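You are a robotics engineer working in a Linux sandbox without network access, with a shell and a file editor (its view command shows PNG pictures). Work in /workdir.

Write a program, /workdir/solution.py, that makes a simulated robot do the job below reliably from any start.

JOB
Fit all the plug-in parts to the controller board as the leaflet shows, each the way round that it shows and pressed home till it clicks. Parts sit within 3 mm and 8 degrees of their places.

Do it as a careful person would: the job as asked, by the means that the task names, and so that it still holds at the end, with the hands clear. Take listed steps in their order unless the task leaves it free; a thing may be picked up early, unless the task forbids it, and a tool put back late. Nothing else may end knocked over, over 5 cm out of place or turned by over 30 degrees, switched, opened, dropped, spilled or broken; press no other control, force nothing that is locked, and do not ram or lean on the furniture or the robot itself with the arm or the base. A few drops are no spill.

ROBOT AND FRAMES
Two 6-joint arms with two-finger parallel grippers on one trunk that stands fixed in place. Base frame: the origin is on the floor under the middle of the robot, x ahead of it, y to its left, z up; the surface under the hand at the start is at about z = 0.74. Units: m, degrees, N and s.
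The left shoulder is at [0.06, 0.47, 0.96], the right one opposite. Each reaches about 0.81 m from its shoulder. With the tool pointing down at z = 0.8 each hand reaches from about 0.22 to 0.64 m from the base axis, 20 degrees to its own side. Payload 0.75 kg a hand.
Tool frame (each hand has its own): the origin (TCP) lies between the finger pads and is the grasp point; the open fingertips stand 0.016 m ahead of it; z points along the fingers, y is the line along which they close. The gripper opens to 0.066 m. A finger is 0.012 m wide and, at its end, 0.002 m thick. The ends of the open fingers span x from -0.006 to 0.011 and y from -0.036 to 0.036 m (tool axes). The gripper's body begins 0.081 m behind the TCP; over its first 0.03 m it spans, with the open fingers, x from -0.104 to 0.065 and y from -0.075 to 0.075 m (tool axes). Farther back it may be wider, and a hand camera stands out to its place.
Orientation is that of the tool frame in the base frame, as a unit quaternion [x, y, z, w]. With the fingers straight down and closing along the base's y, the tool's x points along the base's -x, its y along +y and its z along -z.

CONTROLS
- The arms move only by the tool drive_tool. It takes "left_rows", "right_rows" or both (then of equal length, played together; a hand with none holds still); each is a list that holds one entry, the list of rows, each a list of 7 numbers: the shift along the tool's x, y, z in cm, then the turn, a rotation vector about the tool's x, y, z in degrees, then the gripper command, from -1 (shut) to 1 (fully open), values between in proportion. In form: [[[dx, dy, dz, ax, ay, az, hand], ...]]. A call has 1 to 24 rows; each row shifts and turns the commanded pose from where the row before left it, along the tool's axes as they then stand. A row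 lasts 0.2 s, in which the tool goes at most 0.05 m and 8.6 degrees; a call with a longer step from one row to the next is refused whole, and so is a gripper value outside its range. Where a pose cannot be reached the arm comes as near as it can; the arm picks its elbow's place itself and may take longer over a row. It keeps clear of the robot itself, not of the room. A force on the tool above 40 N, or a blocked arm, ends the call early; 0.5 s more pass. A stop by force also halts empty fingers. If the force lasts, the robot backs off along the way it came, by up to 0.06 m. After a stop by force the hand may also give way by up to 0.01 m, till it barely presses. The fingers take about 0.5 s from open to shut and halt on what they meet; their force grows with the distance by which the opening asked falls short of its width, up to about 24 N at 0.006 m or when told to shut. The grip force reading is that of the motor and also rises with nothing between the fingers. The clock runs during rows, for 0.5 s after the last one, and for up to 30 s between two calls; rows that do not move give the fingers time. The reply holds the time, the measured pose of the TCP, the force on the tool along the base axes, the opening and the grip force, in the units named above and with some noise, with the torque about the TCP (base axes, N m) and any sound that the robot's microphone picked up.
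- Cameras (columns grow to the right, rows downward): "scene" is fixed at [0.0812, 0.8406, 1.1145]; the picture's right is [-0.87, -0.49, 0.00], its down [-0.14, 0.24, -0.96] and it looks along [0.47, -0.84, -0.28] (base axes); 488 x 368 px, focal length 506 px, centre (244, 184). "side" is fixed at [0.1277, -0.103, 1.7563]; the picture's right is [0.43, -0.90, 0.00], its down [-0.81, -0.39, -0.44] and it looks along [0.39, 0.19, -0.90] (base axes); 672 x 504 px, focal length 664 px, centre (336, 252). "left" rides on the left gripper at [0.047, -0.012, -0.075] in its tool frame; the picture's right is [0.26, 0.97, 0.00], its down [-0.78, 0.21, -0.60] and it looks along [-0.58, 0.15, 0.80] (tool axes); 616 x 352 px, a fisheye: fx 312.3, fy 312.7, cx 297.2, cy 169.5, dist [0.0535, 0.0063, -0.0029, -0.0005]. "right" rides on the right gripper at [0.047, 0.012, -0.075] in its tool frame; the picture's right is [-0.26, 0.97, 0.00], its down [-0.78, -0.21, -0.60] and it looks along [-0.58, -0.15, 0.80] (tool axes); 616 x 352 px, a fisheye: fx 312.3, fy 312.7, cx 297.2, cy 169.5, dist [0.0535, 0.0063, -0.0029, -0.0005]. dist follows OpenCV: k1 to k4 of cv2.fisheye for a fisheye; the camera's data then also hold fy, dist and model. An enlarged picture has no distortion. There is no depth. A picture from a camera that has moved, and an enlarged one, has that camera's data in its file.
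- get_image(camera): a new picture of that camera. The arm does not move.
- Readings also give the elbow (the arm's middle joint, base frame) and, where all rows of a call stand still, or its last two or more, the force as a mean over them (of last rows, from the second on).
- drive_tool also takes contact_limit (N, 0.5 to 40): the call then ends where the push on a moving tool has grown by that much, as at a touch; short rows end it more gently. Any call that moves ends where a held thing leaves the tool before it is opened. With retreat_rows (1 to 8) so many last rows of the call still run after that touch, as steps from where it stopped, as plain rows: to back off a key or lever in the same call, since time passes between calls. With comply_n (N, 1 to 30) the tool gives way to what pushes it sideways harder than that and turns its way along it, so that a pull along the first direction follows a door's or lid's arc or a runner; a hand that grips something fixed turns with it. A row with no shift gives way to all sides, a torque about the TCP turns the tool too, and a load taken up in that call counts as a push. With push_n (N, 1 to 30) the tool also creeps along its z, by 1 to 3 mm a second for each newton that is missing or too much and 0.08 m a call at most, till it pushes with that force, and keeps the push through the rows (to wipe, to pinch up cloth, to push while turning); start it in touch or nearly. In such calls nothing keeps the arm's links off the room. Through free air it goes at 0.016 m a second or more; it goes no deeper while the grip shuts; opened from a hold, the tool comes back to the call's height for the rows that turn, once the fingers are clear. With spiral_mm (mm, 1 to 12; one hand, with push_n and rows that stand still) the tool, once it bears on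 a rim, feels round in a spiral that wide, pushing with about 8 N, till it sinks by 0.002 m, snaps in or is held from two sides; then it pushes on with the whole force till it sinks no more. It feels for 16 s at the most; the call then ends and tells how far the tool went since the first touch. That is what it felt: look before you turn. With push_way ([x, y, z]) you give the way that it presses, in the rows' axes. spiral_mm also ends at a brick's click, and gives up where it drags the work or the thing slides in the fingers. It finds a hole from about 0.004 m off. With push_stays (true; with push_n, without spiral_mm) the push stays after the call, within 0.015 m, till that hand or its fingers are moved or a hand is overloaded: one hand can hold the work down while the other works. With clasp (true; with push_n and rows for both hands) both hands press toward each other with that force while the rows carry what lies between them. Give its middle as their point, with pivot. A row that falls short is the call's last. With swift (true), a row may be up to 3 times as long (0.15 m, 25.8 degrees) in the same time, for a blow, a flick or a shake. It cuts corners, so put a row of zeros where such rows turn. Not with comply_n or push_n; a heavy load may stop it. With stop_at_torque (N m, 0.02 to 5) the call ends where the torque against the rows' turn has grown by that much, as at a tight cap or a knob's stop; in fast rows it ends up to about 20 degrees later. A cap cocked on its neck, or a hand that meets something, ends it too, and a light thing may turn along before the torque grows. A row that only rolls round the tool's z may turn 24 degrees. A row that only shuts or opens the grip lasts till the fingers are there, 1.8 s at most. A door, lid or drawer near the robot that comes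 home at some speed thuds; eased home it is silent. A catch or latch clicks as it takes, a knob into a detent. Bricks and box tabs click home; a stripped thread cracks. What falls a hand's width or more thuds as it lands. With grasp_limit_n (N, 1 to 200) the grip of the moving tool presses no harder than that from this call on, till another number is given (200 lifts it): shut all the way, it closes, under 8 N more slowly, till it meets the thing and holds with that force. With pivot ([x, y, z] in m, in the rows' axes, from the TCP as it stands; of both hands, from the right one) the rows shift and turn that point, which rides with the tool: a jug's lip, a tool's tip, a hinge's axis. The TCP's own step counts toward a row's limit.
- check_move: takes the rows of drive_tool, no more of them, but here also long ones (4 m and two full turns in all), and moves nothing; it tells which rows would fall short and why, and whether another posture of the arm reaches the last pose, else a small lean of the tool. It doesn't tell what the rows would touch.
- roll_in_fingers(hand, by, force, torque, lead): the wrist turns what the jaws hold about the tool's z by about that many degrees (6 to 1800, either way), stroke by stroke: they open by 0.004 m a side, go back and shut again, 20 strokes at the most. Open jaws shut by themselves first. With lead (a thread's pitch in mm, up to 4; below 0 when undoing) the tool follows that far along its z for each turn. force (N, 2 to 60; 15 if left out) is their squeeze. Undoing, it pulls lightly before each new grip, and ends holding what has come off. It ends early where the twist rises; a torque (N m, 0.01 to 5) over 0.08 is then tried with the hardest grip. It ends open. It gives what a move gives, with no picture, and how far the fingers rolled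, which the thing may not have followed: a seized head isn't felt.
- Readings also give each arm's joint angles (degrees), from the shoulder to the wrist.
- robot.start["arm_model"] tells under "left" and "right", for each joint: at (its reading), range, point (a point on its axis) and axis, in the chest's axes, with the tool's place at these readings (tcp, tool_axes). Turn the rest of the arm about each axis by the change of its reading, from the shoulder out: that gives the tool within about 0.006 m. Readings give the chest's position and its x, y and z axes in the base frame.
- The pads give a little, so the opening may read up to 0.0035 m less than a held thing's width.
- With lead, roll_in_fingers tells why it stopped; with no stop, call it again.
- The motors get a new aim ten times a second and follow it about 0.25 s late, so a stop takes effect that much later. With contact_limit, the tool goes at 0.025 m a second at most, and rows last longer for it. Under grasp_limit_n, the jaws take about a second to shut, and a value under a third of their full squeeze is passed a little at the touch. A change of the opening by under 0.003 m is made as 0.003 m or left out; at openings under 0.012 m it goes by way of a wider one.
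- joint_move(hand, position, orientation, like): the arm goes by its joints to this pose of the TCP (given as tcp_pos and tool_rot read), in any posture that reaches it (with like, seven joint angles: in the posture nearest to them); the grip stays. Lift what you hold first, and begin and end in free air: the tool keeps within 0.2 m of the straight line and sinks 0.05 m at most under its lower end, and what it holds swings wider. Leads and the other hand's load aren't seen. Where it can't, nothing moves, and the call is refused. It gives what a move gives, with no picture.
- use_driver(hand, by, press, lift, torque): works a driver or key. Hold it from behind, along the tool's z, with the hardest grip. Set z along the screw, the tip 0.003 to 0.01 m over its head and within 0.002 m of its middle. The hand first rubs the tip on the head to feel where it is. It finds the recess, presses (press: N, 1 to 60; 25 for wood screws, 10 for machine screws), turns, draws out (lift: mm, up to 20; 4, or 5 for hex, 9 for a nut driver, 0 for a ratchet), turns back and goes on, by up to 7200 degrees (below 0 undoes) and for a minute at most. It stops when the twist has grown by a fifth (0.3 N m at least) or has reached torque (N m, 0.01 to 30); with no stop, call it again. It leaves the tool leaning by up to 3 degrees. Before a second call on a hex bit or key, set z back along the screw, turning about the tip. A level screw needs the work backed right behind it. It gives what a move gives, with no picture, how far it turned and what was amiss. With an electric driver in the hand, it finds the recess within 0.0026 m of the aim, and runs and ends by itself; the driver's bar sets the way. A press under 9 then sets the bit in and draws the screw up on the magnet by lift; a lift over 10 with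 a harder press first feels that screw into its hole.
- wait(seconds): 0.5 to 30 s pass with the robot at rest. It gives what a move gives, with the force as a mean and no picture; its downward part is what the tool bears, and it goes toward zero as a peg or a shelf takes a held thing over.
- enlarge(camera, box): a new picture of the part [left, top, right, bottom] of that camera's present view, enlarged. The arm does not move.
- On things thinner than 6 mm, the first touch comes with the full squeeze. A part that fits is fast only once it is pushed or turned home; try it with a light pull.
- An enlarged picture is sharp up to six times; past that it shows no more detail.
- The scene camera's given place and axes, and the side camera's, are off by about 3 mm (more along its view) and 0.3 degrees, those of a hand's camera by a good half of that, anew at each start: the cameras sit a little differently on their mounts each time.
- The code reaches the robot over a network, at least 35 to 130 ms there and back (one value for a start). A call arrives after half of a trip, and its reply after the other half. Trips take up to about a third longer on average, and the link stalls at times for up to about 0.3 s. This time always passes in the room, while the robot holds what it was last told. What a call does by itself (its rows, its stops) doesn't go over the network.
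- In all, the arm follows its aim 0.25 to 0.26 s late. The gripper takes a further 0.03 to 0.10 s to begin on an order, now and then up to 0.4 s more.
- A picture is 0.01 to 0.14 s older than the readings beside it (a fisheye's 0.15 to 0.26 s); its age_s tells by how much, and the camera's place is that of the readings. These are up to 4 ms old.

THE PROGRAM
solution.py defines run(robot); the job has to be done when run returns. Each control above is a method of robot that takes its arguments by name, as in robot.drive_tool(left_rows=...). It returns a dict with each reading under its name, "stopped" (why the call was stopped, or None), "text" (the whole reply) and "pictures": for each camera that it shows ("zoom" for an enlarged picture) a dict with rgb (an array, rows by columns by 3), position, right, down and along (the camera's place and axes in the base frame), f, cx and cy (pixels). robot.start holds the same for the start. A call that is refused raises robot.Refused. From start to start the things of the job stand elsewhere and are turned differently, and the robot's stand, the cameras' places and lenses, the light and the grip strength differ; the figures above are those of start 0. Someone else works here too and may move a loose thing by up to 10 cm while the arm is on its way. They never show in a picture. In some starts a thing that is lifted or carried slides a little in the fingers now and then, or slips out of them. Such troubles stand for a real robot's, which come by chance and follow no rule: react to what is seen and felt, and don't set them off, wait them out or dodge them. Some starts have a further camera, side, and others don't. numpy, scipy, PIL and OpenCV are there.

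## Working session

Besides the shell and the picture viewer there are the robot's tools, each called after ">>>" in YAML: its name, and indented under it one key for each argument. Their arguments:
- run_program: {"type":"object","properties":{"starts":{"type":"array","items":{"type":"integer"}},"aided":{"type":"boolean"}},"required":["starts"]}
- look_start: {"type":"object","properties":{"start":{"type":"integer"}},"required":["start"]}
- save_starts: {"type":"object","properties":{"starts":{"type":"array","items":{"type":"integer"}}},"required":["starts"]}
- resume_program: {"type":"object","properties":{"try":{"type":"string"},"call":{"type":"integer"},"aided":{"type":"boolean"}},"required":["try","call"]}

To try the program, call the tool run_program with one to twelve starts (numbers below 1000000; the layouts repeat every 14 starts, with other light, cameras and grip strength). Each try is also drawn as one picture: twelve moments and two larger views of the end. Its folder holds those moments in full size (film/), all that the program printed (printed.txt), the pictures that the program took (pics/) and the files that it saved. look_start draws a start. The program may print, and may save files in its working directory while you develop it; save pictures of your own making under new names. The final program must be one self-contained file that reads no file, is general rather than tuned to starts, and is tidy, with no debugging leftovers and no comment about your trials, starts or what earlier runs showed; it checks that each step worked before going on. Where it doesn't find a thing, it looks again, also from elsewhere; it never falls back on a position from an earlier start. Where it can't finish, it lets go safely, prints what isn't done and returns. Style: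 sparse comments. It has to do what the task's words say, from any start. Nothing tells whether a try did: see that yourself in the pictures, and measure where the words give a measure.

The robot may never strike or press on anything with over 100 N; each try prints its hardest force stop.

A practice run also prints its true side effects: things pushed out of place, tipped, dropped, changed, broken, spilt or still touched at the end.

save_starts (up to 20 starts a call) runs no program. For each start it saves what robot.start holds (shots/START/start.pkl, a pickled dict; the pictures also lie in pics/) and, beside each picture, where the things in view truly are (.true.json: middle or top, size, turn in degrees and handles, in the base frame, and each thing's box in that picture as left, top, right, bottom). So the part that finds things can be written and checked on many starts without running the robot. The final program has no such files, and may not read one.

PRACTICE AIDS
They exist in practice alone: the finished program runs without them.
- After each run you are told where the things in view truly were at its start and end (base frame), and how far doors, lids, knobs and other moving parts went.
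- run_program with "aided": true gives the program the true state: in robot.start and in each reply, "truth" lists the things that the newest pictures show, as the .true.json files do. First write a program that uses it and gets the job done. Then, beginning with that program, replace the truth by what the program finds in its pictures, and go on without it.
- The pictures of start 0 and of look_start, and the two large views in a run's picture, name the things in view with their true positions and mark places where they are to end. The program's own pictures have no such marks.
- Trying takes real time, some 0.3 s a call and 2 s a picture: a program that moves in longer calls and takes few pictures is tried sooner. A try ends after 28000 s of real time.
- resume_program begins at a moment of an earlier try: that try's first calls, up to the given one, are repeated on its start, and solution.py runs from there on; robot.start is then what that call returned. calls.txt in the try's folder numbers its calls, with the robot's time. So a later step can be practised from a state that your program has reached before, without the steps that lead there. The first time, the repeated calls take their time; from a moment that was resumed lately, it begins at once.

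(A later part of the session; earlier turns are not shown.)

```bash
cd /workdir; cat src/plan.py src/table.py
```

```text
# ---------------------------------------------------------------- room for the hand

class Heights:
    """How high things stand over each mm of the table."""
    ORIGIN, CELLS = np.array([0.08, -0.7]), np.array([920, 1450])
    MARGINS = (0, 3, 7)

    def __init__(self, z=None):
        self.z = np.full(self.CELLS, TABLE, np.float32) if z is None else z.copy()
        self.grown = {0: self.z}

    @classmethod
    def cells(cls, pts):
        c = np.clip((pts[..., :2] - cls.ORIGIN) * 1000 + 0.5, 0, cls.CELLS - 1).astype(np.int32)
        return c[..., 0], c[..., 1]

    def add_block(self, outline, top):
        i, j = self.cells(outline)
        patch = self.z[i.min():i.max() + 1, j.min():j.max() + 1]
        mask = cv2.fillConvexPoly(np.zeros(patch.shape, np.uint8), cv2.convexHull(np.stack([j - j.min(), i - i.min()], 1)), 1)
        np.maximum(patch, mask * np.float32(top), out=patch)

    def add_shape(self, shape, T):
        for i in np.flatnonzero(np.sort(shape.hi - shape.lo)[:, 0] > 5e-4):
            pts = apply(T, shape.corners(i))
            self.add_block(pts, pts[:, 2].max())

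    def at(self, pts, margin=0):
        if margin not in self.grown:
            self.grown[margin] = cv2.dilate(self.z, np.ones((2 * margin + 1,) * 2, np.uint8))
        return self.grown[margin][self.cells(pts)]

    def room(self, pts, margin=0):
        return (pts[..., 2] - self.at(pts, margin)).min(-1)

    def squeeze(self, tools, width, side):
        """A cost for how tight each tool pose is (inf: it touches)."""
        fingers, body = apply(tools, finger_points(width)), apply(tools, body_points_of(side))
        near, wide = self.room(fingers), self.room(body, 4)
        cost = 0.5 * ramp(1 - near / 0.002) + 0.6 * ramp(-self.room(fingers, 2) / 0.002) + 0.2 * ramp(-self.room(fingers, 4) / 0.002)
        cost += 1.2 * ramp(1 - self.room(body, 8) / 0.012)
        return np.where((near > 0.0003) & (wide > 0.002), cost, np.inf)


# ---------------------------------------------------------------- grasps

class Pinch:
    """One way to pinch a block (mm): by two faces, or by two opposite upright edges."""

    def __init__(self, angle, width, spots, heights, cost):
        self.axes, self.width, self.cost, self.spots = rz(angle), width / 1000, cost, np.array(spots) / 1000
        self.middle = Z * np.mean(heights) / 1000
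        along, z = combinations(self.spots, np.linspace(*heights, int(np.ptp(heights)) // 2 + 2) / 1000)
        touched = np.outer(along, self.axes[:, 1]) + np.outer(z, Z)
        self.touched = (touched, touched * [-1, -1, 1])
        aside = (0,) if self.spots.max() < 0.009 else np.array([0, -1, 1]) * (self.spots.max() - 0.006)
        flip, lean, depth, aside = combinations((0, np.pi), np.arange(0, 360, 4) * RAD, np.arange(-6, 8, 1.5) / 1000, aside)
        tools = frame(rz(angle - np.pi / 2), self.middle) @ frame(ry(np.pi - lean) @ rz(flip), np.outer(aside, X)) @ \
            frame(None, np.outer(depth, Z) - TIP)
        bite = self.bite(tools)
        self.fullest = bite.max()
        good = bite > 0.12 * self.fullest
        self.tools, self.likeness = tools[good], np.stack([flip, lean // (15 * RAD), aside, depth // 0.004], 1)[good]

    def bite(self, tools):
        """How much of what is to be touched lies well on the pads, for tool poses in the part's axes."""
        shares = []
        for touched in self.touched:
            pts = apply(inv(tools), touched)
            x0, x1, _, _ = section(pts[..., 2])
            depth = TIP[2] - pts[..., 2]
            edge = np.min([depth, pts[..., 0] - x0, x1 - pts[..., 0]], 0)
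            shares.append((ramp(edge / 0.003 + 0.15) * ramp((0.017 - depth) / 0.01)).mean(-1))
        return np.minimum(*shares)

    def weakness(self, tools):
        off_centre = np.abs(apply(tools, TIP - 0.003 * Z) @ self.axes[:, 1])
        return self.cost + 2.5 * ramp(1 - self.bite(tools) / (0.7 * self.fullest)) ** 2 + 1.5 * ramp((off_centre - 0.002) / 0.015)


def pinches(sx, sy, heights, edge_cost):
    found = [Pinch(a, w, np.linspace(-n / 2, n / 2, int(n) // 2 + 1), heights, 1.0 * (n < 6)) for a, w, n in ((0, sx, sy), (np.pi / 2, sy, sx))]
    half, slant = np.hypot(sx, sy) / 2 - 0.25, np.arctan2(sy, sx)
    for skew in np.array([0, -9, 9, -18, 18]) * RAD:
        if half * abs(np.sin(skew)) < 4.2 and 12 * RAD < slant + skew < 78 * RAD:
            found += [Pinch(s * (slant + skew), 2 * half * np.cos(skew), [-s * half * np.sin(skew)], heights, edge_cost + 12 * skew ** 2)
                      for s in (1, -1)]
    return found


BLOCKS = {'driver': (23, 30, (9.5, 11.1), 2.0), 'processor': (51.7, 23, (9.5, 11.1), 2.5), 'regulator': (23, 25, (9.5, 11.1), 2.0),
          'heat sink': (14, 14, (3, 16.7), 1.2), 'relay': (22, 16, (8, 28), 1.2), 'plug': (22, 12, (8, 20), 1.2),
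          'fuse': (19, 5, (7.7, 18.5), 2.0)}


def family(kind):
    return kind if kind in BLOCKS else kind.split()[-1]


class Grasps:
    """All the tool poses, in a part's axes, that hold it."""

    def __init__(self, kind):
        self.pinches = [Pinch(a, 18, [0], (1, 15), 0) for a in (0, np.pi / 2)] if kind == 'knob' else pinches(*BLOCKS[kind])
        self.tools = np.concatenate([p.tools for p in self.pinches])
        self.cost = np.concatenate([p.weakness(p.tools) for p in self.pinches])
        way = np.concatenate([[k] * len(p.tools) for k, p in enumerate(self.pinches)])
        self.width = np.array([p.width for p in self.pinches])[way]
        self.group = np.unique(np.c_[way, np.concatenate([p.likeness for p in self.pinches])], axis=0, return_inverse=True)[1].ravel()

    def pinch_of(self, tool):
        return max(self.pinches, key=lambda p: abs(tool[:3, 1] @ p.axes[:, 0]))

    def cheapest(self, cost, n):
        """The n cheapest grasps that are unlike each other."""
        order = np.argsort(cost)[:np.isfinite(cost).sum()]
        return order[np.sort(np.unique(self.group[order], return_index=True)[1])[:n]]


grasps_of = lru_cache(1)(Grasps)


def opened(width, by=0.009):
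    return np.clip(width + by, 0.013, 0.066)


def pose_costs(arm, tools, widths, heights):
    """For each tool pose, the cost of reaching it from above with the jaws that far open."""
    tilt = np.arccos(np.clip(-tools[:, 2, 2], -1, 1)) / RAD
    cost = np.where(tilt < 66, (tilt / 55) ** 2, np.inf)
    ok = np.isfinite(cost)
    cost[ok] += arm.chain.solve(tools[ok])[1] + 0.2 * arm.chain.solve(shifted(tools[ok], 0.03 * Z))[1]
    widths = np.broadcast_to(widths, cost.shape)
    for width in np.unique(widths):
        some = np.flatnonzero(np.isfinite(cost) & (widths == width))
        for k in range(0, len(some), 400):
            cost[some[k:k + 400]] += heights.squeeze(tools[some[k:k + 400]], width, arm.side)
    return cost


def crowding(giving, giving_width, taking, taking_width):
    """A cost for how near two hands' fingers come, for each pair of a giving and a taking grasp."""
    cost = np.full((len(giving), len(taking)), np.inf)
    tips = finger_points(0)[finger_points(0)[:, 2] > TIP[2] - 0.026]
    spread = np.outer(np.sign(tips[:, 1] + np.linspace(1e-9, -1e-9, len(tips))), Y) / 2
    for i, (tool, width) in enumerate(zip(giving, giving_width)):
        near = taking[:, :3, 2] @ tool[:3, 2]
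        ok = near < 0.26
        between, widths = inv(tool) @ taking[ok], taking_width[ok, None]
        theirs = (tips + widths[..., None] * spread) @ np.swapaxes(between[:, :3, :3], 1, 2) + between[:, None, :3, 3]
        room = np.minimum(room_at_fingers(theirs, width, 0.006),
                          room_at_fingers(apply(inv(between), tips + width * spread), widths, 0.009))
        cost[i, ok] = np.where(room > 0.0015, 2.5 * ramp(1 - room / 0.005) ** 2 + np.maximum(near[ok] + 0.3, 0), np.inf)
    return cost


def meeting(giver, giver_width, taker, taker_width, between, heights):
    """The cost and the giver's tool pose of the best place for a handover; between is the taker's tool in the giver's."""
    for hand, width, other, other_width, T in ((giver, giver_width, taker, opened(taker_width), between),
                                               (taker, taker_width, giver, opened(giver_width), inv(between))):
        steps = T @ frame(None, np.outer([0, 0.015, 0.03, 0.06], -Z))
        if min(room_at_body(apply(steps, hand_points(other_width, other.side)), hand.side).min(),
               room_at_fingers(apply(steps, body_points_of(other.side)), width).min(),
               room_at_fingers(apply(steps[1:], finger_points(other_width)), width).min() + 0.005) < 0.007:
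            return np.inf, None
    x, z, azimuth, tilt, roll = combinations((0.33, 0.41), (0.85, 0.92, 1.0), np.arange(-80, 81, 20) * RAD, np.arange(10, 115, 13) * RAD,
                                             np.arange(0, 360, 20) * RAD)
    tools = frame(pointing(azimuth - giver.side * np.pi / 2, tilt, roll), np.stack([x, 0 * x, z], 1))
    cost = 6 * (z - 0.85) + 4 * (x - 0.33)
    for arm, T in ((taker, between), (giver, np.eye(4))):
        for back in (0, 0.06):
            ok = np.isfinite(cost)
            poses = tools[ok] @ T @ frame(None, -back * Z)
            cost[ok] += arm.chain.solve(poses)[1] * (0.3 if back else 1) + 0.5 * ramp(poses[:, 1, 2] * arm.side + 0.5)
    for i in np.argsort(cost)[:40]:
        if min(heights.room(apply(tools[i] @ T, hand_points(0.04, arm.side)), 8) for arm, T in ((taker, between), (giver, np.eye(4)))) > 0.025:
            return cost[i], tools[i]
    return np.inf, None


class Route:
    """What it costs to bring a part to its place from each grasp: directly, by a stop on the table, or by the other hand."""
    STOP, HANDOVER = 2.5, 3.5

    def __init__(self, arms, place, board, heights):
        self.place, self.heights, self.grasps = place, heights, grasps_of(family(place.kind))
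        self.other = dict(zip(arms, arms[::-1]))
        self.seats = board @ place.seat @ place.turns
        self.direct = {arm: self.costs(arm, self.seats, self.grasps.tools, opened(self.grasps.width, 0.005), heights).min(0) for arm in arms}

    @staticmethod
    def costs(arm, poses, tools, widths, heights):
        return np.array([pose_costs(arm, T @ tools, widths, heights) for T in poses])

    @cached_property
    def stops(self):
        """Poses to stand the part in between the arms, the cost onward from each, and each grasp's cost by way of them."""
        g, shape = self.grasps, SHAPES[self.place.kind]
        spots = np.stack(combinations(np.arange(0.29, 0.39, 0.01), np.arange(-0.2, 0.2, 0.01), TABLE), 1)
        crowded = sum(self.heights.at(spots, margin) > TABLE + 0.001 for margin in (20, 30, 45))
        spot = spots[np.argmin(crowded + np.linalg.norm(spots - [0.35, 0, TABLE], axis=1))]
        rests = rx(np.array([90, -90] if 'fuse' in self.place.kind else [0]) * RAD)
        poses = np.array([frame(R, spot - R @ shape.middle * (X + Y) - (shape.hull @ R[2]).min() * Z)
                          for rest in rests for R in rz(np.arange(0, 360, 30) * RAD) @ rest])
        reach = {arm: self.costs(arm, poses, g.tools, opened(g.width), self.heights) for arm in self.other}
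        onward = self.STOP + np.min([(reach[arm] + self.direct[arm] + g.cost).min(1) for arm in reach], 0)
        return poses, onward, {arm: (reach[arm] + onward[:, None]).min(0) for arm in reach}

    def single_handed(self, arm):
        return np.minimum(self.direct[arm], self.stops[2][arm])

    def first_grasp(self, arm, cost, thorough):
        """The cost of the whole way and the best grasp for this arm to begin it with, given the cost of taking each."""
        g = self.grasps
        cost = cost + g.cost
        total = cost + (self.single_handed(arm) if thorough else self.direct[arm])
        if thorough:
            last = self.single_handed(self.other[arm]) + g.cost
            some, finals = g.cheapest(cost, 120), g.cheapest(last, 200)
            across = crowding(g.tools[some], g.width[some], g.tools[finals], g.width[finals]) + last[finals]
            total[some] = np.minimum(total[some], cost[some] + np.minimum(self.HANDOVER + across.min(1, initial=np.inf), 15))
        return total.min(), total.argmin()

    def seat_for(self, arm, held, width):
        """The cost and the turn of the best way to seat the part as it is held now."""
        raised = shifted(self.seats, 0.3 * self.place.depth * Z)
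        costs = self.costs(arm, raised, inv(held)[None], opened(width, 0.005), self.heights)[:, 0]
        return costs.min() + self.grasps.pinch_of(inv(held)).weakness(inv(held)[None])[0], self.place.turns[costs.argmin()]

    def fits(self, arm, seat, held, width):
        tool = shifted(seat, 0.5 * self.place.depth * Z) @ inv(held)
        return pose_costs(arm, tool[None], opened(width, 0.003), self.heights)[0] < np.inf

    def stop_for(self, arm, held, width):
        """The cost and the part's pose of the best stop on the table."""
        poses, onward, _ = self.stops
        costs = pose_costs(arm, shifted(poses, 0.001 * Z) @ inv(held), opened(width), self.heights) + onward
        return costs.min(), poses[costs.argmin()]

    def handover(self, giver, held, width, whims):
        """The cost, the giver's pose, and the taker's grasp and width of the best handover."""
        g, taker = self.grasps, self.other[giver]
        cost = crowding(inv(held)[None], [width], g.tools, g.width)[0] + g.cost + np.minimum(self.single_handed(taker), 12) + whims
        for i in g.cheapest(cost, 30):
            effort, pose = meeting(giver, width, taker, g.width[i], held @ g.tools[i], self.heights)
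            if effort < 2:
                return self.HANDOVER + cost[i], (pose, g.tools[i], g.width[i])
        return np.inf, None


def pressing_pose(arms, point, heights):
    """The arm and tool pose that best bring the shut fingertips down on the point."""
    azimuth, tilt, roll = combinations(np.arange(0, 360, 15) * RAD, np.arange(5, 64, 5) * RAD, np.arange(0, 360, 30) * RAD)
    axes = pointing(azimuth, tilt, roll)
    tips = apply(frame(axes), finger_points(0)[finger_points(0)[:, 2] > TIP[2] - 0.001])
    weights = np.exp((tips[..., 2].min(1, keepdims=True) - tips[..., 2]) / 0.0004)
    touch = dot(np.swapaxes(tips, 1, 2), weights[:, None]) / weights.sum(1)[:, None]
    tools = frame(axes, point - touch)
    options = []
    for arm in arms:
        cost = pose_costs(arm, shifted(tools, 0.0015 * Z), 0.0, heights) + ramp((arm.chain.ik(tools)[:, 1] / RAD - 60) / 10) * 3
        options.append((cost.min(), arm, tools[cost.argmin()]))
    cost, arm, tool = min(options, key=lambda o: o[0])
    if not np.isfinite(cost):
        raise Setback('no way to press on it')
    return arm, tool


# ---------------------------------------------------------------- what lies on the table

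def plan_view(view, middle, cells, pitch, z):
    """The picture as if seen from above: grid points, their colours and which of them are seen."""
    steps = np.arange(-cells, cells) * pitch
    pts = np.stack(np.meshgrid(middle[0] + steps, middle[1] + steps, [z], indexing='ij'), -1)[:, :, 0]
    uv = view.project(pts)
    level = int(np.clip(np.log2(view.f * pitch / np.linalg.norm(view.eye - middle)), 0, 3))
    return pts, view.sample(uv, level), view.inside(uv)


def board_guesses(view, middle):
    """Poses of the board whose colours, seen from above, match the picture best."""
    pitch, weights = 0.003, np.array([1, 1, 0.2], np.float32)
    pts, rgb, seen = plan_view(view, middle, 120, pitch, MAT_TOP + PCB / 1000)
    mat = PAINT_TINT[PAINT_NAMES.index('mat')]
    picture = np.where(seen[..., None], tint(rgb), mat) * weights
    x, y = combinations(*[np.arange(-46, 47) * pitch] * 2)
    depth = BOARD.hits(100 * Z, np.stack([x, y, 0 * x - 100], 1))
    model = (np.where(np.isfinite(depth.min(1))[:, None], PAINT_TINT[BOARD.paint[depth.argmin(1)]], mat) * weights).reshape(93, 93, 3)
    found = []
    for yaw in range(0, 360, 4):
        turned = cv2.warpAffine(model, cv2.getRotationMatrix2D((46, 46), yaw, 1), (93, 93), borderMode=cv2.BORDER_REPLICATE)
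        _, score, _, (j, i) = cv2.minMaxLoc(cv2.matchTemplate(picture, turned, cv2.TM_CCOEFF_NORMED))
        found.append((score, frame(rz(yaw * RAD), [*pts[i + 46, j + 46, :2], MAT_TOP])))
    best = max(found, key=lambda f: f[0])[1]
    return best, best @ frame(rz(np.pi))


def square(n):
    return np.ones((n, n), np.uint8)


def patches(mask):
    """The connected patches of a mask, as arrays of cells."""
    _, labels, stats, _ = cv2.connectedComponentsWithStats(mask.astype(np.uint8))
    return [np.argwhere(labels[i:i + h, j:j + w] == k) + [i, j] for k, (j, i, w, h, _) in enumerate(stats) if k]


def peaks(signs, least):
    cells = np.argwhere((signs == cv2.dilate(signs, square(17))) & (signs > least))
    return cells[np.argsort(-signs[tuple(cells.T)])]


def strays(view, kind, things):
    """Points over the board, the first of the things, whose colour suits that kind of part better than what should be there."""
    board = things[0][1]
    pts, rgb, seen = plan_view(view, apply(board, BOARD.middle), 100, 0.0014, MAT_TOP + 0.03)
    depth, paint = np.full(seen.shape, np.inf), np.full(seen.shape, PAINT_NAMES.index('mat'))
    for shape, T in things:
        hits = shape.hits(apply(inv(T), view.eye), (pts - view.eye).reshape(-1, 3) @ T[:3, :3]).reshape(*seen.shape, -1)
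        paint, depth = np.where(hits.min(2) < depth, shape.paint[hits.argmin(2)], paint), np.minimum(hits.min(2), depth)
    tints = tint(rgb)
    known = np.max([cv2.dilate(np.uint8(paint == p), square(3)) * likeness(tints, p) for p in np.unique(paint)], 0)
    like = np.max([likeness(tints, p) for p in set(SHAPES[kind].paint)], 0)
    near = cv2.dilate(np.uint8(np.isfinite(depth)), square(31))
    signs = cv2.GaussianBlur(np.float32(near * seen * ramp(4 * (like - known))), (0, 0), 3)
    return [(signs[i, j], pts[i, j]) for i, j in peaks(signs, 0.2)]


GREY_PARTS = {'heat sink': (1, -0.3), 'regulator': (0.8, 0.9), 'knob': (-0.1, 1)}


class Chart:
    """The table from above, mm by mm, put together from the hands' pictures."""
    HUES = np.array([PAINT_NAMES.index(p) for p in (*DRIVER_PAINTS, 'teal', 'orange', 'green', 'pink', 'metal', 'wood', 'mat')])
    BLACK, GREY, WOOD, MAT, BARE = (PAINT_NAMES.index(p) for p in ('black', 'metal', 'wood', 'mat', 'table'))

    def __init__(self, board):
        self.board = board
        self.tints = np.zeros((*Heights.CELLS, 3), np.float16)
        self.rough, self.merit = np.zeros((2, *Heights.CELLS), np.float16)

    @staticmethod
    def points(cells):
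        return np.concatenate([cells / 1000 + Heights.ORIGIN, np.full((len(cells), 1), MAT_TOP)], 1)

    def add(self, view, point, reach, anew=False):
        """Chart a picture where it has the best view so far or, anew, wherever it has a fair one."""
        n = int(reach * 1000)
        i, j = np.clip(Heights.cells(point), n, Heights.CELLS - n)
        pts, rgb, seen = plan_view(view, self.points(np.array([[i, j]]))[0], n, 0.001, MAT_TOP)
        way = view.eye - pts
        seen &= ~BOARD_ROOM.hides(apply(inv(self.board), view.eye), apply(inv(self.board), pts.reshape(-1, 3))).reshape(seen.shape)
        tints = tint(rgb)
        steep = np.hypot(*np.gradient(tints[..., 2]))
        rough = cv2.blur(np.where(cv2.erode(seen.astype(np.uint8), square(5)), np.minimum(steep, 0.2), 0), (5, 5))
        merit = seen * way[..., 2] ** 2 / dot(way, way) ** 1.25
        window = np.s_[i - n:i + n, j - n:j + n]
        use = seen & (units(way)[..., 2] > 0.55) if anew else merit > self.merit[window]
        for layer, values in ((self.tints, tints), (self.rough, rough), (self.merit, merit)):
            layer[window][use] = values[use]

    @staticmethod
    def shadow(seen):
        """The cells that a sighted part covers in its last picture."""
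        hull, view = apply(seen.pose, SHAPES[seen.kind].hull), seen.views[-1]
        pts = view.ground(view.project(np.concatenate([hull + 0.004 * way for way in (X, Y, -X, -Y)])), MAT_TOP)
        return cv2.fillConvexPoly(np.zeros(Heights.CELLS, np.uint8), cv2.convexHull(np.stack(Heights.cells(pts)[::-1], 1)), 1) > 0

    def ground_at(self, point):
        return min(self.ground[Heights.cells(point)], MAT_TOP)

    def hue_off(self, paint):
        return np.hypot(*np.moveaxis(self.tints[..., :2] - PAINT_TINT[paint, :2], -1, 0))

    def lay_out(self):
        """Find the mat, and the leaflet that leans behind it."""
        plain = cv2.morphologyEx(((self.hue_off(self.MAT) < 0.06) & (self.merit > 0)).astype(np.uint8), cv2.MORPH_OPEN, square(15))
        cells = [p for p in patches(plain) if len(p) > 8000]
        if not cells:
            raise Setback('the mat was not found')
        centre, size, angle = cv2.minAreaRect(np.concatenate(cells))
        quarter = round(angle / 90)
        self.mat = frame(rz((angle - 90 * quarter) * RAD), self.points(np.array([centre]))[0])
        self.half = np.roll(size, quarter) / 2000 + 0.004
        self.slab = Solid([box(0, 0, -12, *(self.half * 2000), -1, 'mat')])
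        x, y = self.half[0] + np.arange(8, 100) / 1000, np.arange(-360, 360) / 1000
        light = self.tints[..., 2][Heights.cells(apply(self.mat, np.stack(combinations(x, y, 0.0), 1)))].reshape(len(x), -1)
        rise = cv2.blur(np.float32(light[4:] - light[:-4]), (15, 1))
        row = np.median(rise[:, 210:-210], axis=1).argmax()
        foot = np.minimum(rise[max(row - 3, 0):row + 4].max(0), 0.15)
        left = y[np.convolve(foot, np.ones(420), 'valid').argmax()]
        self.leaflet = x[row] + 0.006, left - 0.012, left + 0.432
        i, j = np.indices(Heights.CELLS, np.float32) / 1000
        x, y = (np.float32(k[0]) * i + np.float32(k[1]) * j + np.float32(k @ [*Heights.ORIGIN, 0, 1]) for k in inv(self.mat)[:2])
        self.beyond = np.maximum(np.abs(x) - self.half[0], np.abs(y) - self.half[1]).astype(np.float16)
        behind = x - self.leaflet[0]
        wide = np.maximum(self.leaflet[1] - y, y - self.leaflet[2])
        self.ground = np.where(self.beyond < 0, MAT_TOP, TABLE + np.clip(1.9 * behind, 0, 0.27) * (wide < 0)).astype(np.float32)
        self.open = ((behind < -0.009) | (wide > 0.2 * behind)) & (np.abs(x + 0.05) < 0.27) & (np.abs(y) < 0.53)
        self.label = (np.abs(x + self.half[0] - 0.016) < 0.014) & (np.abs(y) < 0.086)

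    def sort_out(self):
        """Tell what stands out from the ground: cloths, and small things by their paints."""
        on_mat, rim = self.beyond < -0.007, np.abs(self.beyond - 0.001) < 0.008
        light, tinted = self.tints[..., 2], self.hue_off(self.BARE)
        self.cloth = np.zeros(Heights.CELLS, np.uint8)
        for cells in patches(cv2.morphologyEx(np.uint8(self.open & (self.beyond > 0.004) & (tinted > 0.2)), cv2.MORPH_OPEN, square(5))):
            self.cloth[tuple(cells.T)] = len(cells) > 2200
        self.cloth = cv2.morphologyEx(self.cloth, cv2.MORPH_CLOSE, square(21))
        odd = np.where(on_mat, self.hue_off(self.MAT) > 0.1, tinted > 0.12) | (self.rough > 0.055) | (light < 4.2)
        odd &= self.open & (self.merit > 0) & (cv2.dilate(self.cloth, square(9)) == 0)
        far = self.tints[odd][:, None, :2] - PAINT_TINT[self.HUES, :2]
        paint = self.HUES[dot(far, far).argmin(1)]
        dark = light[odd] < 4.45
        grey = np.isin(paint, (self.GREY, self.WOOD, self.MAT))
        paint[grey] = np.where((rim | self.label)[odd] & ~dark, self.BARE, np.where(dark, self.BLACK, self.GREY))[grey]
        self.paint = np.full(Heights.CELLS, self.BARE, np.uint8)
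        self.paint[odd] = paint
        self.paint[cv2.morphologyEx(np.uint8(self.paint != self.BARE), cv2.MORPH_OPEN, square(3)) == 0] = self.BARE

    def spots(self, kind):
        """Where a part of that kind may lie, with the strength of the signs, best first."""
        weights = np.zeros(len(PAINTS), np.float32)
        if kind in GREY_PARTS:
            weights[self.HUES] = -2
            weights[[self.GREY, self.BLACK]] = GREY_PARTS[kind]
        else:
            weights[[SHAPES[kind].paint[0], self.BLACK]] = 1, -0.5 if 'fuse' in kind else 0.2
        signs = cv2.GaussianBlur(weights[self.paint], (0, 0), 300 * min(SHAPES[kind].size.max(), 0.03))
        cells = peaks(signs, 0.04)
        points = self.points(cells)
        points[:, 2] = np.minimum(self.ground[tuple(cells.T)], MAT_TOP) + 0.007
        return list(zip(signs[tuple(cells.T)], points))

    def heights(self, wary, without=False):
        """Ground, cloths and loose things, these as tall as they may be or only as they surely are."""
        things = np.uint8((self.paint != self.BARE) > without)
        things = cv2.morphologyEx(cv2.morphologyEx(things, cv2.MORPH_CLOSE, square(3)), cv2.MORPH_OPEN, square(7))
        dome = np.minimum(0.0015 * cv2.distanceTransform(self.cloth, cv2.DIST_L2, 3), 0.08)
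        return Heights(self.ground + dome + cv2.erode(things, square(3 if wary else 7)) * np.float32(0.02 if wary else 0.007))
```

```bash
cd /workdir; cat src/vision.py src/search.py
```

```text
# ---------------------------------------------------------------- solids and pictures

# colour, how far the hue may stray, how far the brightness may stray
PAINTS = {
    'black': ((46, 47, 48), 0.14, 0.45), 'white': ((195, 196, 192), 0.10, 0.45), 'grey': ((120, 120, 125), 0.12, 0.5),
    'metal': ((150, 153, 156), 0.17, 1.0), 'gold': ((115, 97, 48), 0.33, 0.8), 'red': ((165, 48, 45), 0.28, 0.55),
    'purple': ((97, 61, 139), 0.19, 0.6), 'blue': ((49, 94, 180), 0.2, 0.6), 'yellow': ((197, 168, 49), 0.2, 0.6),
    'teal': ((46, 124, 127), 0.17, 0.55), 'orange': ((200, 114, 49), 0.22, 0.55), 'green': ((63, 142, 85), 0.17, 0.55),
    'pcb': ((48, 90, 60), 0.20, 0.5), 'pink': ((172, 142, 152), 0.10, 0.5), 'slate': ((62, 62, 66), 0.14, 0.5),
    'hole': ((14, 14, 15), 0.2, 0.4), 'mat': ((85, 111, 127), 0.07, 0.42), 'table': ((180, 181, 180), 0.06, 0.38),
    'wood': ((165, 135, 92), 0.10, 0.45),
}
PAINT_NAMES = list(PAINTS)
METAL = PAINT_NAMES.index('metal')


def tint(rgb):
    """Two hue values and a log brightness for each colour."""
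    rgb = np.asarray(rgb, np.float32)
    r, g, b = rgb[..., 0], rgb[..., 1], rgb[..., 2]
    m = (r + g + b) / 3 + 22
    return np.stack([(r - g) * 0.707 / m, (r + g - 2 * b) * 0.408 / m, np.log(m)], -1)


PAINT_TINT = tint([p[0] for p in PAINTS.values()])
PAINT_SPREAD = np.array([(p[1], p[1], p[2]) for p in PAINTS.values()], np.float32)


def likeness(tints, paint):
    d = (tints - PAINT_TINT[paint]) / PAINT_SPREAD[paint]
    return np.exp(-0.5 * (d[..., 0] ** 2 + d[..., 1] ** 2 + d[..., 2] ** 2))


def exposure(rgb):
    """Gains that bring the mat, or else the board or the table, to its known colour."""
    some = rgb[::6, ::6].reshape(-1, 3)
    tints = tint(some)
    for name, share, darkest in (('mat', 0.05, 60), ('pcb', 0.08, 45), ('table', 0.15, 120)):
        like = (np.linalg.norm(tints[:, :2] - PAINT_TINT[PAINT_NAMES.index(name), :2], axis=1) < 0.08) & (some[:, 1] > darkest)
        if like.mean() > share:
            return np.float32(PAINTS[name][0] / np.median(some[like], 0))
    return np.ones(3, np.float32)


def box(x, y, z0, sx, sy, z1, paint, bevel=0.0, weight=1.0):
    return (x - sx / 2, y - sy / 2, z0), (x + sx / 2, y + sy / 2, z1), paint, False, bevel, weight


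def disc(x, y, z0, size, z1, paint, bevel=0.0, weight=1.0):
    return (x - size / 2, y - size / 2, z0), (x + size / 2, y + size / 2, z1), paint, True, bevel, weight


class Solid:
    """A rigid thing of upright boxes and cylinders, given in mm."""

    def __init__(self, solids):
        self.lo = np.array([s[0] for s in solids]) / 1000
        self.hi = np.array([s[1] for s in solids]) / 1000
        self.round = np.array([s[3] for s in solids])
        self.middle = (self.lo.min(0) + self.hi.max(0)) / 2
        self.size = self.hi.max(0) - self.lo.min(0)

    def corners(self, i):
        lo, hi = self.lo[i], self.hi[i]
        if not self.round[i]:
            return np.stack(combinations(*zip(lo, hi)), 1)
        a, z = combinations(np.arange(12) * 30 * RAD, (lo[2], hi[2]))
        return np.stack([np.cos(a), np.sin(a), 0 * a], 1) * (hi - lo) / 2 + (hi + lo) / 2 * (X + Y) + np.outer(z, Z)

    def hits(self, eye, rays):
        """For each ray and solid, where the ray enters (in ray lengths); inf for a miss."""
        rays = np.where(np.abs(rays) < 1e-9, 1e-9, rays).astype(np.float32)
        near, far = [], []
        for k in range(3):
            a = np.outer(1 / rays[:, k], (self.lo[:, k] - eye[k]).astype(np.float32))
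            b = np.outer(1 / rays[:, k], (self.hi[:, k] - eye[k]).astype(np.float32))
            near.append(np.minimum(a, b))
            far.append(np.maximum(a, b))
        if self.round.any():
            c = ((self.lo + self.hi) / 2 - eye)[self.round, :2]
            radius = (self.hi - self.lo)[self.round, 0] / 2
            aa = dot(rays[:, :2], rays[:, :2])[:, None]
            t = rays[:, :2] @ c.T / aa
            left = t * t - (dot(c, c) - radius ** 2) / aa
            near[0][:, self.round] = np.where(left > 0, t - np.sqrt(np.abs(left)), np.inf)
            far[0][:, self.round] = t + np.sqrt(np.abs(left))
        enter = np.maximum(np.maximum(near[0], near[1]), near[2])
        return np.where((enter <= np.minimum(np.minimum(far[0], far[1]), far[2])) & (enter > 0), enter, np.inf)

    def hides(self, eye, pts):
        return self.hits(eye, pts - eye).min(1) < 1


class Shape(Solid):
    """A solid with its paints and edges."""

    def __init__(self, solids):
        super().__init__(solids)
        self.paint = np.array([PAINT_NAMES.index(s[2]) for s in solids])
        self.trust = np.array([s[5] for s in solids])
        edges = [e + (i,) for i, s in enumerate(solids) for e in self.edges_of(i, s[4] / 1000)]
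        self.e0, self.e1, self.na, self.nb, self.bevel, self.kind, self.solid = map(np.array, zip(*edges))
        self.length = np.linalg.norm(self.e1 - self.e0, axis=1)
        self.hull = np.concatenate([self.corners(i) for i in range(len(solids))])
        self.centre = np.average((self.lo + self.hi) / 2, 0, np.prod(self.hi - self.lo, 1))
        self.bulk = self.hi[0] - self.lo[0] if np.ptp(self.hi[0] - self.lo[0]) < 0.015 and self.hi[0, 2] - self.lo[0, 2] > 0.01 else self.size

    def edges_of(self, i, r):
        """Ends, the normals of both faces, the rounding and the kind (0 corner, 1 print, 2 flank of a cylinder)."""
        lo, hi = self.lo[i], self.hi[i]
        mid, half = (lo + hi) / 2, (hi - lo) / 2 - r
        flat = (hi - lo) < 1e-4
        kind = int(flat.any())
        if self.round[i]:
            ring = [np.array([np.cos(a), np.sin(a), 0]) for a in np.linspace(0, 2 * np.pi, 21)]
            for s in (np.sign(mid[2]),) if kind else (1, -1):
                c = mid + s * half[2] * Z
                for a, b in zip(ring, ring[1:]):
                    yield c + a * half[0] * 1.008, c + b * half[0] * 1.008, s * Z, unit(a + b), r, kind
                if not kind:
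                    yield c, 2 * mid - c, X, -X, half[0] + r, 2
            return
        for k in np.flatnonzero(~flat):
            a, b = sorted(np.delete(np.arange(3), k), key=lambda j: not flat[j])
            for sa in (np.sign(mid[a]) or 1,) if kind else (1, -1):
                for sb in (1, -1):
                    na, nb, run = sa * np.eye(3)[a], sb * np.eye(3)[b], half * np.eye(3)[k]
                    c = mid + half * (na + nb)
                    yield c - run, c + run, na, nb, r, kind

    def edge_points(self, eye, e, t):
        """The seen point at the fraction t of each edge e, and the way out of the solid there."""
        run = self.e1[e] - self.e0[e]
        core = self.e0[e] + t[:, None] * run
        fa, fb = dot(self.na[e], eye - core), dot(self.nb[e], eye - core)
        kind = self.kind[e]
        crease = (fa > 0) & (fb > 0) & (kind == 0)
        out = units(cross(run, core - eye))
        hint = np.where((kind == 1)[:, None], self.nb[e], self.na[e] + self.nb[e])
        out *= np.where(dot(out, hint) < 0, -1, 1)[:, None]
        pts = core + self.bevel[e][:, None] * np.where(crease[:, None], units(hint), out)
        faces = np.where(kind == 1, fa > 0, (fa > 0) | (fb > 0) | (kind == 2))
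        return pts, out, crease, faces

    def outline(self, eye, spacing, keep=None):
        """Points on the edges seen from eye, with the paints inside and outside (-1: unknown)."""
        n = np.maximum(self.length / spacing, 0)
        count = np.floor(np.cumsum(n) + 0.5).astype(int)
        count = np.diff(count, prepend=0)
        e = np.repeat(np.arange(len(n)), count)
        t = (np.arange(len(e)) - np.repeat(np.cumsum(count) - count, count) + 0.5) / count[e]
        pts, out, crease, ok = self.edge_points(eye, e, t)
        if keep is not None:
            ok &= keep(pts)
        e, t, pts, out, crease = e[ok], t[ok], pts[ok], out[ok], crease[ok]
        depth = self.hits(eye, pts + 6e-5 * out - eye)
        depth[np.arange(len(e)), self.solid[e]] = np.inf
        first = depth.argmin(1)
        reach = depth[np.arange(len(e)), first]
        ok = reach > 1 - 3e-4 / np.linalg.norm(pts - eye, axis=1)
        inner = self.paint[self.solid[e]]
        outer = np.where(crease, inner, np.where(np.isfinite(reach), self.paint[first], -1))
        weight = self.trust[self.solid[e]] * np.where(inner == outer, 0.35, 1.0)
        found = dict(e=e, t=t, pts=pts, out=out, inner=inner, outer=outer, weight=weight)
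        return {k: v[ok] for k, v in found.items()}


class View:
    """A pinhole picture with its camera's pose."""

    def __init__(self, rgb, f, cx, cy, pose):
        self.rgb, self.f, self.centre, self.pose = rgb * exposure(rgb), f, np.array([cx, cy]), pose
        self.levels = [self.rgb]
        self.seen = None

    @property
    def eye(self):
        return self.pose[:3, 3]

    def level(self, k):
        while len(self.levels) <= k:
            self.levels.append(cv2.pyrDown(self.levels[-1]))
        return self.levels[k]

    def pixels(self, cam_pts):
        return self.centre + self.f * cam_pts[..., :2] / np.maximum(cam_pts[..., 2:], 1e-3)

    def project(self, pts):
        return self.pixels(apply(inv(self.pose), pts))

    def rays(self, uv):
        d = (np.asarray(uv, float) - self.centre) / self.f
        return np.concatenate([d, np.ones(d.shape[:-1] + (1,))], -1) @ self.pose[:3, :3].T

    def ground(self, uv, z):
        d = self.rays(uv)
        return self.eye + d * ((z - self.eye[2]) / d[..., 2])[..., None]

    def inside(self, uv, border=4):
        h, w = self.rgb.shape[:2]
        ok = (uv[..., 0] > border) & (uv[..., 1] > border) & (uv[..., 0] < w - border) & (uv[..., 1] < h - border)
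        if self.seen is not None:
            ok &= self.seen[np.clip(uv[..., 1], 0, h - 1).astype(int), np.clip(uv[..., 0], 0, w - 1).astype(int)] > 0
        return ok

    def sample(self, uv, level=0):
        uv = (uv / 2 ** level).astype(np.float32)
        return cv2.remap(self.level(level), uv[..., 0], uv[..., 1], cv2.INTER_LINEAR, borderMode=cv2.BORDER_REPLICATE)


REACH = 9


def in_sight(eye, pts, others):
    ok = np.ones(len(pts), bool)
    for other, U in others:
        ok &= ~other.hides(apply(inv(U), eye), apply(inv(U), pts))
    return ok


def edge_evidence(view, shape, T, level, others, count):
    """How well the picture shows each edge point of the shape, at each offset (pixels) across the edge."""
    C = inv(view.pose) @ T
    eye = inv(C)[:3, 3]
    span = np.linalg.norm(eye - shape.middle)
    spacing = max(np.sum(np.sort(shape.size)[1:]) * 5 / count, 3 * span / view.f) if shape.size.max() < 0.1 else \
        max(5e-4, span * 3200 / view.f / count)
    o = shape.outline(eye, spacing, lambda p: view.inside(view.pixels(apply(C, p))))
    ok = in_sight(view.eye, apply(T, o['pts'] + 4e-4 * o['out']), others)
    if ok.sum() < 12:
        return None
    o = {k: v[ok] for k, v in o.items()}
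    cam = apply(C, o['pts'])
    uv = view.pixels(cam)
    run = view.pixels(cam + 1e-4 * units(shape.e1 - shape.e0)[o['e']] @ C[:3, :3].T) - uv
    weight = o['weight'] * np.clip(np.linalg.norm(run, axis=1) * cam[:, 2] / view.f / 1e-4 * 1.2, 0, 1)
    run = units(run)
    normal = np.stack([run[:, 1], -run[:, 0]], 1)
    normal *= np.sign(dot(normal, view.pixels(cam + 1e-4 * o['out'] @ C[:3, :3].T) - uv))[:, None]
    step = 2 ** level
    line = uv[:, None] + normal[:, None] * (step * np.arange(-REACH - 2, REACH + 3))[None, :, None]
    along = max(step, 2) * run[:, None]
    rgb = (view.sample(line, level) + view.sample(line + along, level) + view.sample(line - along, level)) / 3
    jump = np.linalg.norm(rgb[:, 3:-1] - rgb[:, 1:-3], axis=2) / (rgb[:, 2:-2].mean(2) + 50)
    tints = tint(rgb)
    inner, outer = o['inner'][:, None], o['outer'][:, None]
    fits = 0.08 + likeness(tints[:, :-4], inner)
    beyond = np.where(outer < 0, 1.15 - likeness(tints[:, 4:], inner) * (inner != METAL) * 0.8, 0.15 + likeness(tints[:, 4:], np.maximum(outer, 0)))
    a, b, c = jump[:, :-2], jump[:, 1:-1], jump[:, 2:]
    peak = (b >= a) & (b > c)
    offset = step * (np.arange(-REACH + 1, REACH) + np.where(peak, 0.5 * (a - c) / np.minimum(a - 2 * b + c, -1e-6), 0))
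    strength = peak * b * b / (b * b + 0.12 ** 2) * np.sqrt(fits * beyond)[:, 1:-1]
    grad = (np.concatenate([normal, -dot(normal, cam[:, :2] / cam[:, 2:])[:, None]], 1) * view.f / cam[:, 2:]) @ view.pose[:3, :3].T
    J = np.concatenate([grad, cross(apply(T, o['pts']) - apply(T, shape.middle), grad)], 1)
    return J, offset, strength, weight, weight * spacing * 1000


def fit_pose(views, shape, T, spread, levels, others=(), count=260):
    """Refine the pose T, whose likely error (shift, turn; base axes) the columns of spread span.

    Gives the pose, how well its edges show, their length in the pictures (mm) and the covariance."""
    prior, stiff = T, np.linalg.inv(spread @ spread.T)
    for level in levels:
        found = [e for view in views if (e := edge_evidence(view, shape, T, level, others, count))]
        if not found:
            return T, 0.0, 0.0, spread @ spread.T
        J, offset, strength, weight, length = map(np.concatenate, zip(*found))
        step, pivot = 2 ** level, apply(T, shape.middle)
        off = np.concatenate([pivot - apply(prior, shape.middle), rotvec(T[:3, :3] @ prior[:3, :3].T)])
        d = np.zeros(6)
        for width in (4.0, 3.0, 2.0, 1.4, 1.0, 0.8) if level else (3.0, 2.0, 1.3, 0.9, 0.7, 0.7):
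            vote = strength ** 2 * np.exp(-0.5 * ((offset - (J @ d)[:, None]) / (width * step)) ** 2)
            total = vote.sum(1)
            w = weight * total / (total + 0.08) / (2.0 * step * max(width, 1)) ** 2
            H = (J.T * w) @ J + stiff
            d = np.linalg.solve(H, (J.T * w) @ ((vote * offset).sum(1) / (total + 1e-9)) - stiff @ off)
        T = twist(d, pivot) @ T
    shown = (strength * np.exp(-0.5 * ((offset - (J @ d)[:, None]) / (1.1 * max(step, 1.5))) ** 2)).max(1)
    return T, np.average(shown, weights=length), length.sum(), np.linalg.inv(H)


def loose(shift, turn):
    return np.diag(np.concatenate([np.ones(3) * shift, np.ones(3) * turn * RAD]))


# ---------------------------------------------------------------- finding a part's pose from scratch

def facing(d):
    """Camera axes that look along d."""
    right = unit(np.cross(d, Z if abs(d[2]) < 0.9 else X))
    return np.stack([right, np.cross(d, right), d], 1)


def paint_odds(tints, paint):
    ground = np.max([likeness(tints, PAINT_NAMES.index(n)) for n in ('mat', 'table', 'wood')], 0)
    like = likeness(tints, paint)
    return like / (like + 0.7 * ground + 0.1)


def body_points(shape, eye, pitch):
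    """Seen surface points with their paints, and points of a ring around the silhouette."""
    R = facing(unit(shape.middle - eye))
    n = int((np.linalg.norm(shape.size) * 0.55 + 0.003) / pitch)
    grid = np.stack(np.meshgrid(np.arange(-n, n + 1), np.arange(-n, n + 1)), -1) * pitch
    pts = (shape.middle + grid @ R[:, :2].T).reshape(-1, 3)
    depth = shape.hits(eye, pts - eye)
    first, hit = depth.argmin(1), np.isfinite(depth.min(1))
    mask = hit.reshape(grid.shape[:2]).astype(np.uint8)
    away = cv2.distanceTransform(1 - mask, cv2.DIST_L2, 3).ravel() * pitch
    ring = (away > 0.0013) & (away < 0.0013 + 1.3 * pitch)
    return eye + (pts[hit] - eye) * depth.min(1)[hit, None], shape.paint[first[hit]], pts[ring]


class Finder:
    """Outlines of a shape from all sides, to be tried against a picture."""
    SIDES, TURNS, SCALE, SIZE, RANGE = 260, 30, 1500, 144, 0.13

    def __init__(self, shape):
        self.shape = shape
        self.paints = sorted(set(shape.paint))
        self.main = shape.paint[0]
        rng = np.random.default_rng(0)
        index, axes = [], []
        for i in range(self.SIDES):
            h = 1 - (2 * i + 1) / self.SIDES
            R = facing(np.array([np.sqrt(1 - h * h) * np.cos(i * 2.39996), np.sqrt(1 - h * h) * np.sin(i * 2.39996), h]))
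            eye = shape.middle - self.RANGE * R[:, 2]

            def flat(p):
                c = (p - eye) @ R
                return (c[:, 0] + 1j * c[:, 1]) / c[:, 2] * self.RANGE * self.SCALE

            o = shape.outline(eye, 0.0012)
            pick = self.choose(o['weight'], 72)
            edge = flat(o['pts'][pick])
            run = flat(o['pts'][pick] + 1e-4 * units(shape.e1 - shape.e0)[o['e'][pick]]) - edge
            body, paint, ring = body_points(shape, eye, 0.0013)
            pick = rng.permutation(len(body))[np.arange(44) % len(body)]
            ring = ring[self.choose(np.ones(len(ring)), 24)]
            spots = np.concatenate([edge, flat(body[pick]), flat(ring)])
            for k in range(self.TURNS):
                a = 2 * np.pi * k / self.TURNS
                layer = np.concatenate([np.round((np.angle(run) + a + np.pi / 2) / np.pi * 8) % 8,
                                        8 + np.searchsorted(self.paints, paint[pick]), np.full(24, 8 + len(self.paints))])
                z = spots * np.exp(1j * a) + (1 + 1j) * self.SIZE / 2
                index.append(((layer * self.SIZE + np.round(z.imag)) * self.SIZE + np.round(z.real)).astype(np.int32))
                axes.append(rz(a) @ R.T)
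        self.index, self.axes = np.array(index), np.array(axes, np.float32)
        self.nearest = KDTree(self.axes.reshape(-1, 9))

    @staticmethod
    def choose(weights, n):
        total = np.cumsum(weights)
        return np.searchsorted(total, (np.arange(n) + 0.5) / n * total[-1])

    def guesses(self, view, point, axes):
        """The score and the middle of a part near the point, for each of these orientations."""
        eye = view.eye
        R = facing(unit(point - eye))
        grid = (np.stack(np.meshgrid(np.arange(self.SIZE), np.arange(self.SIZE)), -1) - self.SIZE / 2) / self.SCALE
        uv = view.project(point + grid @ R[:, :2].T)
        level = int(np.clip(np.log2(view.f / np.linalg.norm(point - eye) / self.SCALE), 0, 3))
        rgb = view.sample(uv, level)
        seen = view.inside(uv)
        gx, gy = cv2.Sobel(rgb, -1, 1, 0) / 4, cv2.Sobel(rgb, -1, 0, 1) / 4
        xx, xy, yy = dot(gx, gx), dot(gx, gy), dot(gy, gy)
        jump = (xx + yy) / (rgb.mean(2) + 50) ** 2
        jump, angle = seen * jump / (jump + 0.15 ** 2), 0.5 * np.arctan2(2 * xy, xx - yy)
        layers = [cv2.GaussianBlur(cv2.dilate((jump * np.cos(angle - k * np.pi / 8) ** 8).astype(np.float32),
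                                              np.ones((3, 3))), (0, 0), 0.8) for k in range(8)]
        tints = tint(rgb)
        layers += [np.where(seen, paint_odds(tints, p), 0.4) for p in self.paints]
        layers.append(1 - layers[8 + self.paints.index(self.main)])
        flat = (np.clip(layers, 0, 1) * 255).astype(np.uint8).ravel()
        moves = np.array([(x, y) for x in range(-12, 13, 2) for y in range(-12, 13, 2) if x * x + y * y <= 150])
        table = np.stack([np.roll(flat, -(y * self.SIZE + x)) for x, y in moves], 1)
        score = np.concatenate([table[self.index[k:k + 500]].sum(1, dtype=np.uint16) for k in range(0, len(self.index), 500)])
        score = score[self.nearest.query((R.T @ axes).reshape(-1, 9))[1]]
        return score.max(1) / 255 / self.index.shape[1], point + moves[score.argmax(1)] / self.SCALE @ R[:, :2].T


finder_of = lru_cache(2)(lambda kind: Finder(SHAPES[kind]))


def colour_match(view, shape, T, others):
    """How well the paints of the shape at T agree with the picture, inside and around it, and over what area (mm2)."""
    body, paint, ring = body_points(shape, apply(inv(T), view.eye), 0.001)
    body, ring = apply(T, body), apply(T, ring)
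    uv, around = view.project(body), view.project(ring)
    ok, free = view.inside(uv) & in_sight(view.eye, body, others), view.inside(around) & in_sight(view.eye, ring, others)
    if ok.sum() < 10 or free.sum() < 5:
        return 0.0, 1
    inner = np.maximum(paint_odds(tint(view.sample(uv[ok][None], 1)[0]), paint[ok]), 0.45 * (paint[ok] == METAL)).mean()
    leak = paint_odds(tint(view.sample(around[free][None], 1)[0]), shape.paint[0]).mean()
    return inner - 0.6 * leak, ok.sum()


LEVEL = np.diag([.004, .004, .0005, .3 * RAD, .3 * RAD, 12 * RAD])


def across(ray, shift, turn):
    """A spread for one picture, which tells little about depth."""
    spread = loose(shift, turn)
    spread[:3, :3] = facing(unit(ray)) * [shift, shift, 1e-4]
    return spread


class Sighting:
    """A part's pose as some pictures show it; score tells how well it fits, evidence how much of them it explains."""

    def __init__(self, views, kind, T, spread, others=(), levels=(3, 2, 2, 1, 1), count=160):
        self.views, self.kind, self.others, self.spread = views, kind, others, spread
        self.pose, self.edges, length, _ = fit_pose(views, SHAPES[kind], T, spread, levels, others, count)
        colours, areas = np.transpose([colour_match(view, SHAPES[kind], self.pose, others) for view in views])
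        self.score = self.edges + 0.5 * np.average(colours, weights=areas)
        self.evidence = (self.edges - 0.2) * length + 0.15 * (colours - 0.35) @ areas
        self.evidence += 0.12 * abs(self.evidence) * (spread is LEVEL)

    @property
    def middle(self):
        return apply(self.pose, SHAPES[self.kind].middle)

    def refined(self):
        return Sighting(self.views, self.kind, self.pose, self.spread, self.others, (1, 1, 0), 400)

    def or_turned(self, margin=0.0):
        """This sighting, or the part another way round if that explains more."""
        shape = SHAPES[self.kind]
        turns = [R for R in Rotation.create_group('O').as_matrix() if np.abs(np.log(np.abs(R) @ shape.bulk / shape.bulk)).max() < 0.29]
        tried = [Sighting(self.views, self.kind, self.pose @ frame(R, shape.centre - R @ shape.centre), self.spread, self.others, (2, 2, 1))
                 for R in turns if np.trace(R) < 2.9]
        rival = best_of(tried, 2)
        return rival if rival.evidence > self.evidence + margin * abs(self.evidence) else self


def best_of(sightings, n):
    return max((s.refined() for s in sorted(sightings, key=lambda s: -s.evidence)[:n]), key=lambda s: s.evidence)


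def unlike(axes, ranking, n):
    """The n best orientations that differ clearly from each other, a half turn aside."""
    used = []
    while len(used) < n:
        used.append(ranking.argmax())
        alike = (axes * axes[used[-1]]).sum(1)
        ranking = np.where(np.abs(alike[:, 0] + alike[:, 1]) + alike[:, 2] > 1 + 2 * np.cos(22 * RAD), -1, ranking)
    return used


def locate(views, kind, point, floor, others=()):
    """The best pose of any for a part that lies near the point, level on a floor of that height or any other way."""
    shape, finder = SHAPES[kind], finder_of(kind)
    eyes = np.array([view.eye for view in views])
    axes = facing(unit(point - eyes[0])) @ finder.axes
    scores, middles = map(np.array, zip(*(finder.guesses(view, point, axes) for view in views)))
    rays, tried = units(middles - eyes[:, None]), []

    def attempt(R, middle, spread):
        tried.append(Sighting(views, kind, frame(R, middle - R @ shape.middle), spread, others, (2, 2, 1, 1)))

    level, upright = np.abs(axes[:, 2]).max(1) > np.cos(11 * RAD), axes[:, 2, 2] > 0.5
    for i in unlike(axes, scores.sum(0) * (level & upright), 2) + unlike(axes, scores.sum(0) * (level & ~upright), 4):
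        k = np.abs(axes[i, 2]).argmax()
        R = rot(rotvec(axes[i]))
        R = rot(cross(R[:, k] * np.sign(R[2, k]), Z)) @ R
        spots = eyes + rays[:, i] * ((floor + ((shape.middle - shape.hull) @ R[2]).max() - eyes[:, 2]) / rays[:, i, 2])[:, None]
        for spot in spots if np.ptp(spots, axis=0).max() > 0.003 else [spots.mean(0)]:
            attempt(R, spot, LEVEL)
    for i in unlike(axes, scores.sum(0), 4):
        across = np.eye(3) - rays[:, i, :, None] * rays[:, i, None]
        attempt(rot(rotvec(axes[i])), np.linalg.solve(across.sum(0) + 1e-3 * np.eye(3), dot(across, eyes[:, None]).sum(0) + 1e-3 * point),
                loose(0.004, 12))
    return best_of(tried, 4).or_turned()
```

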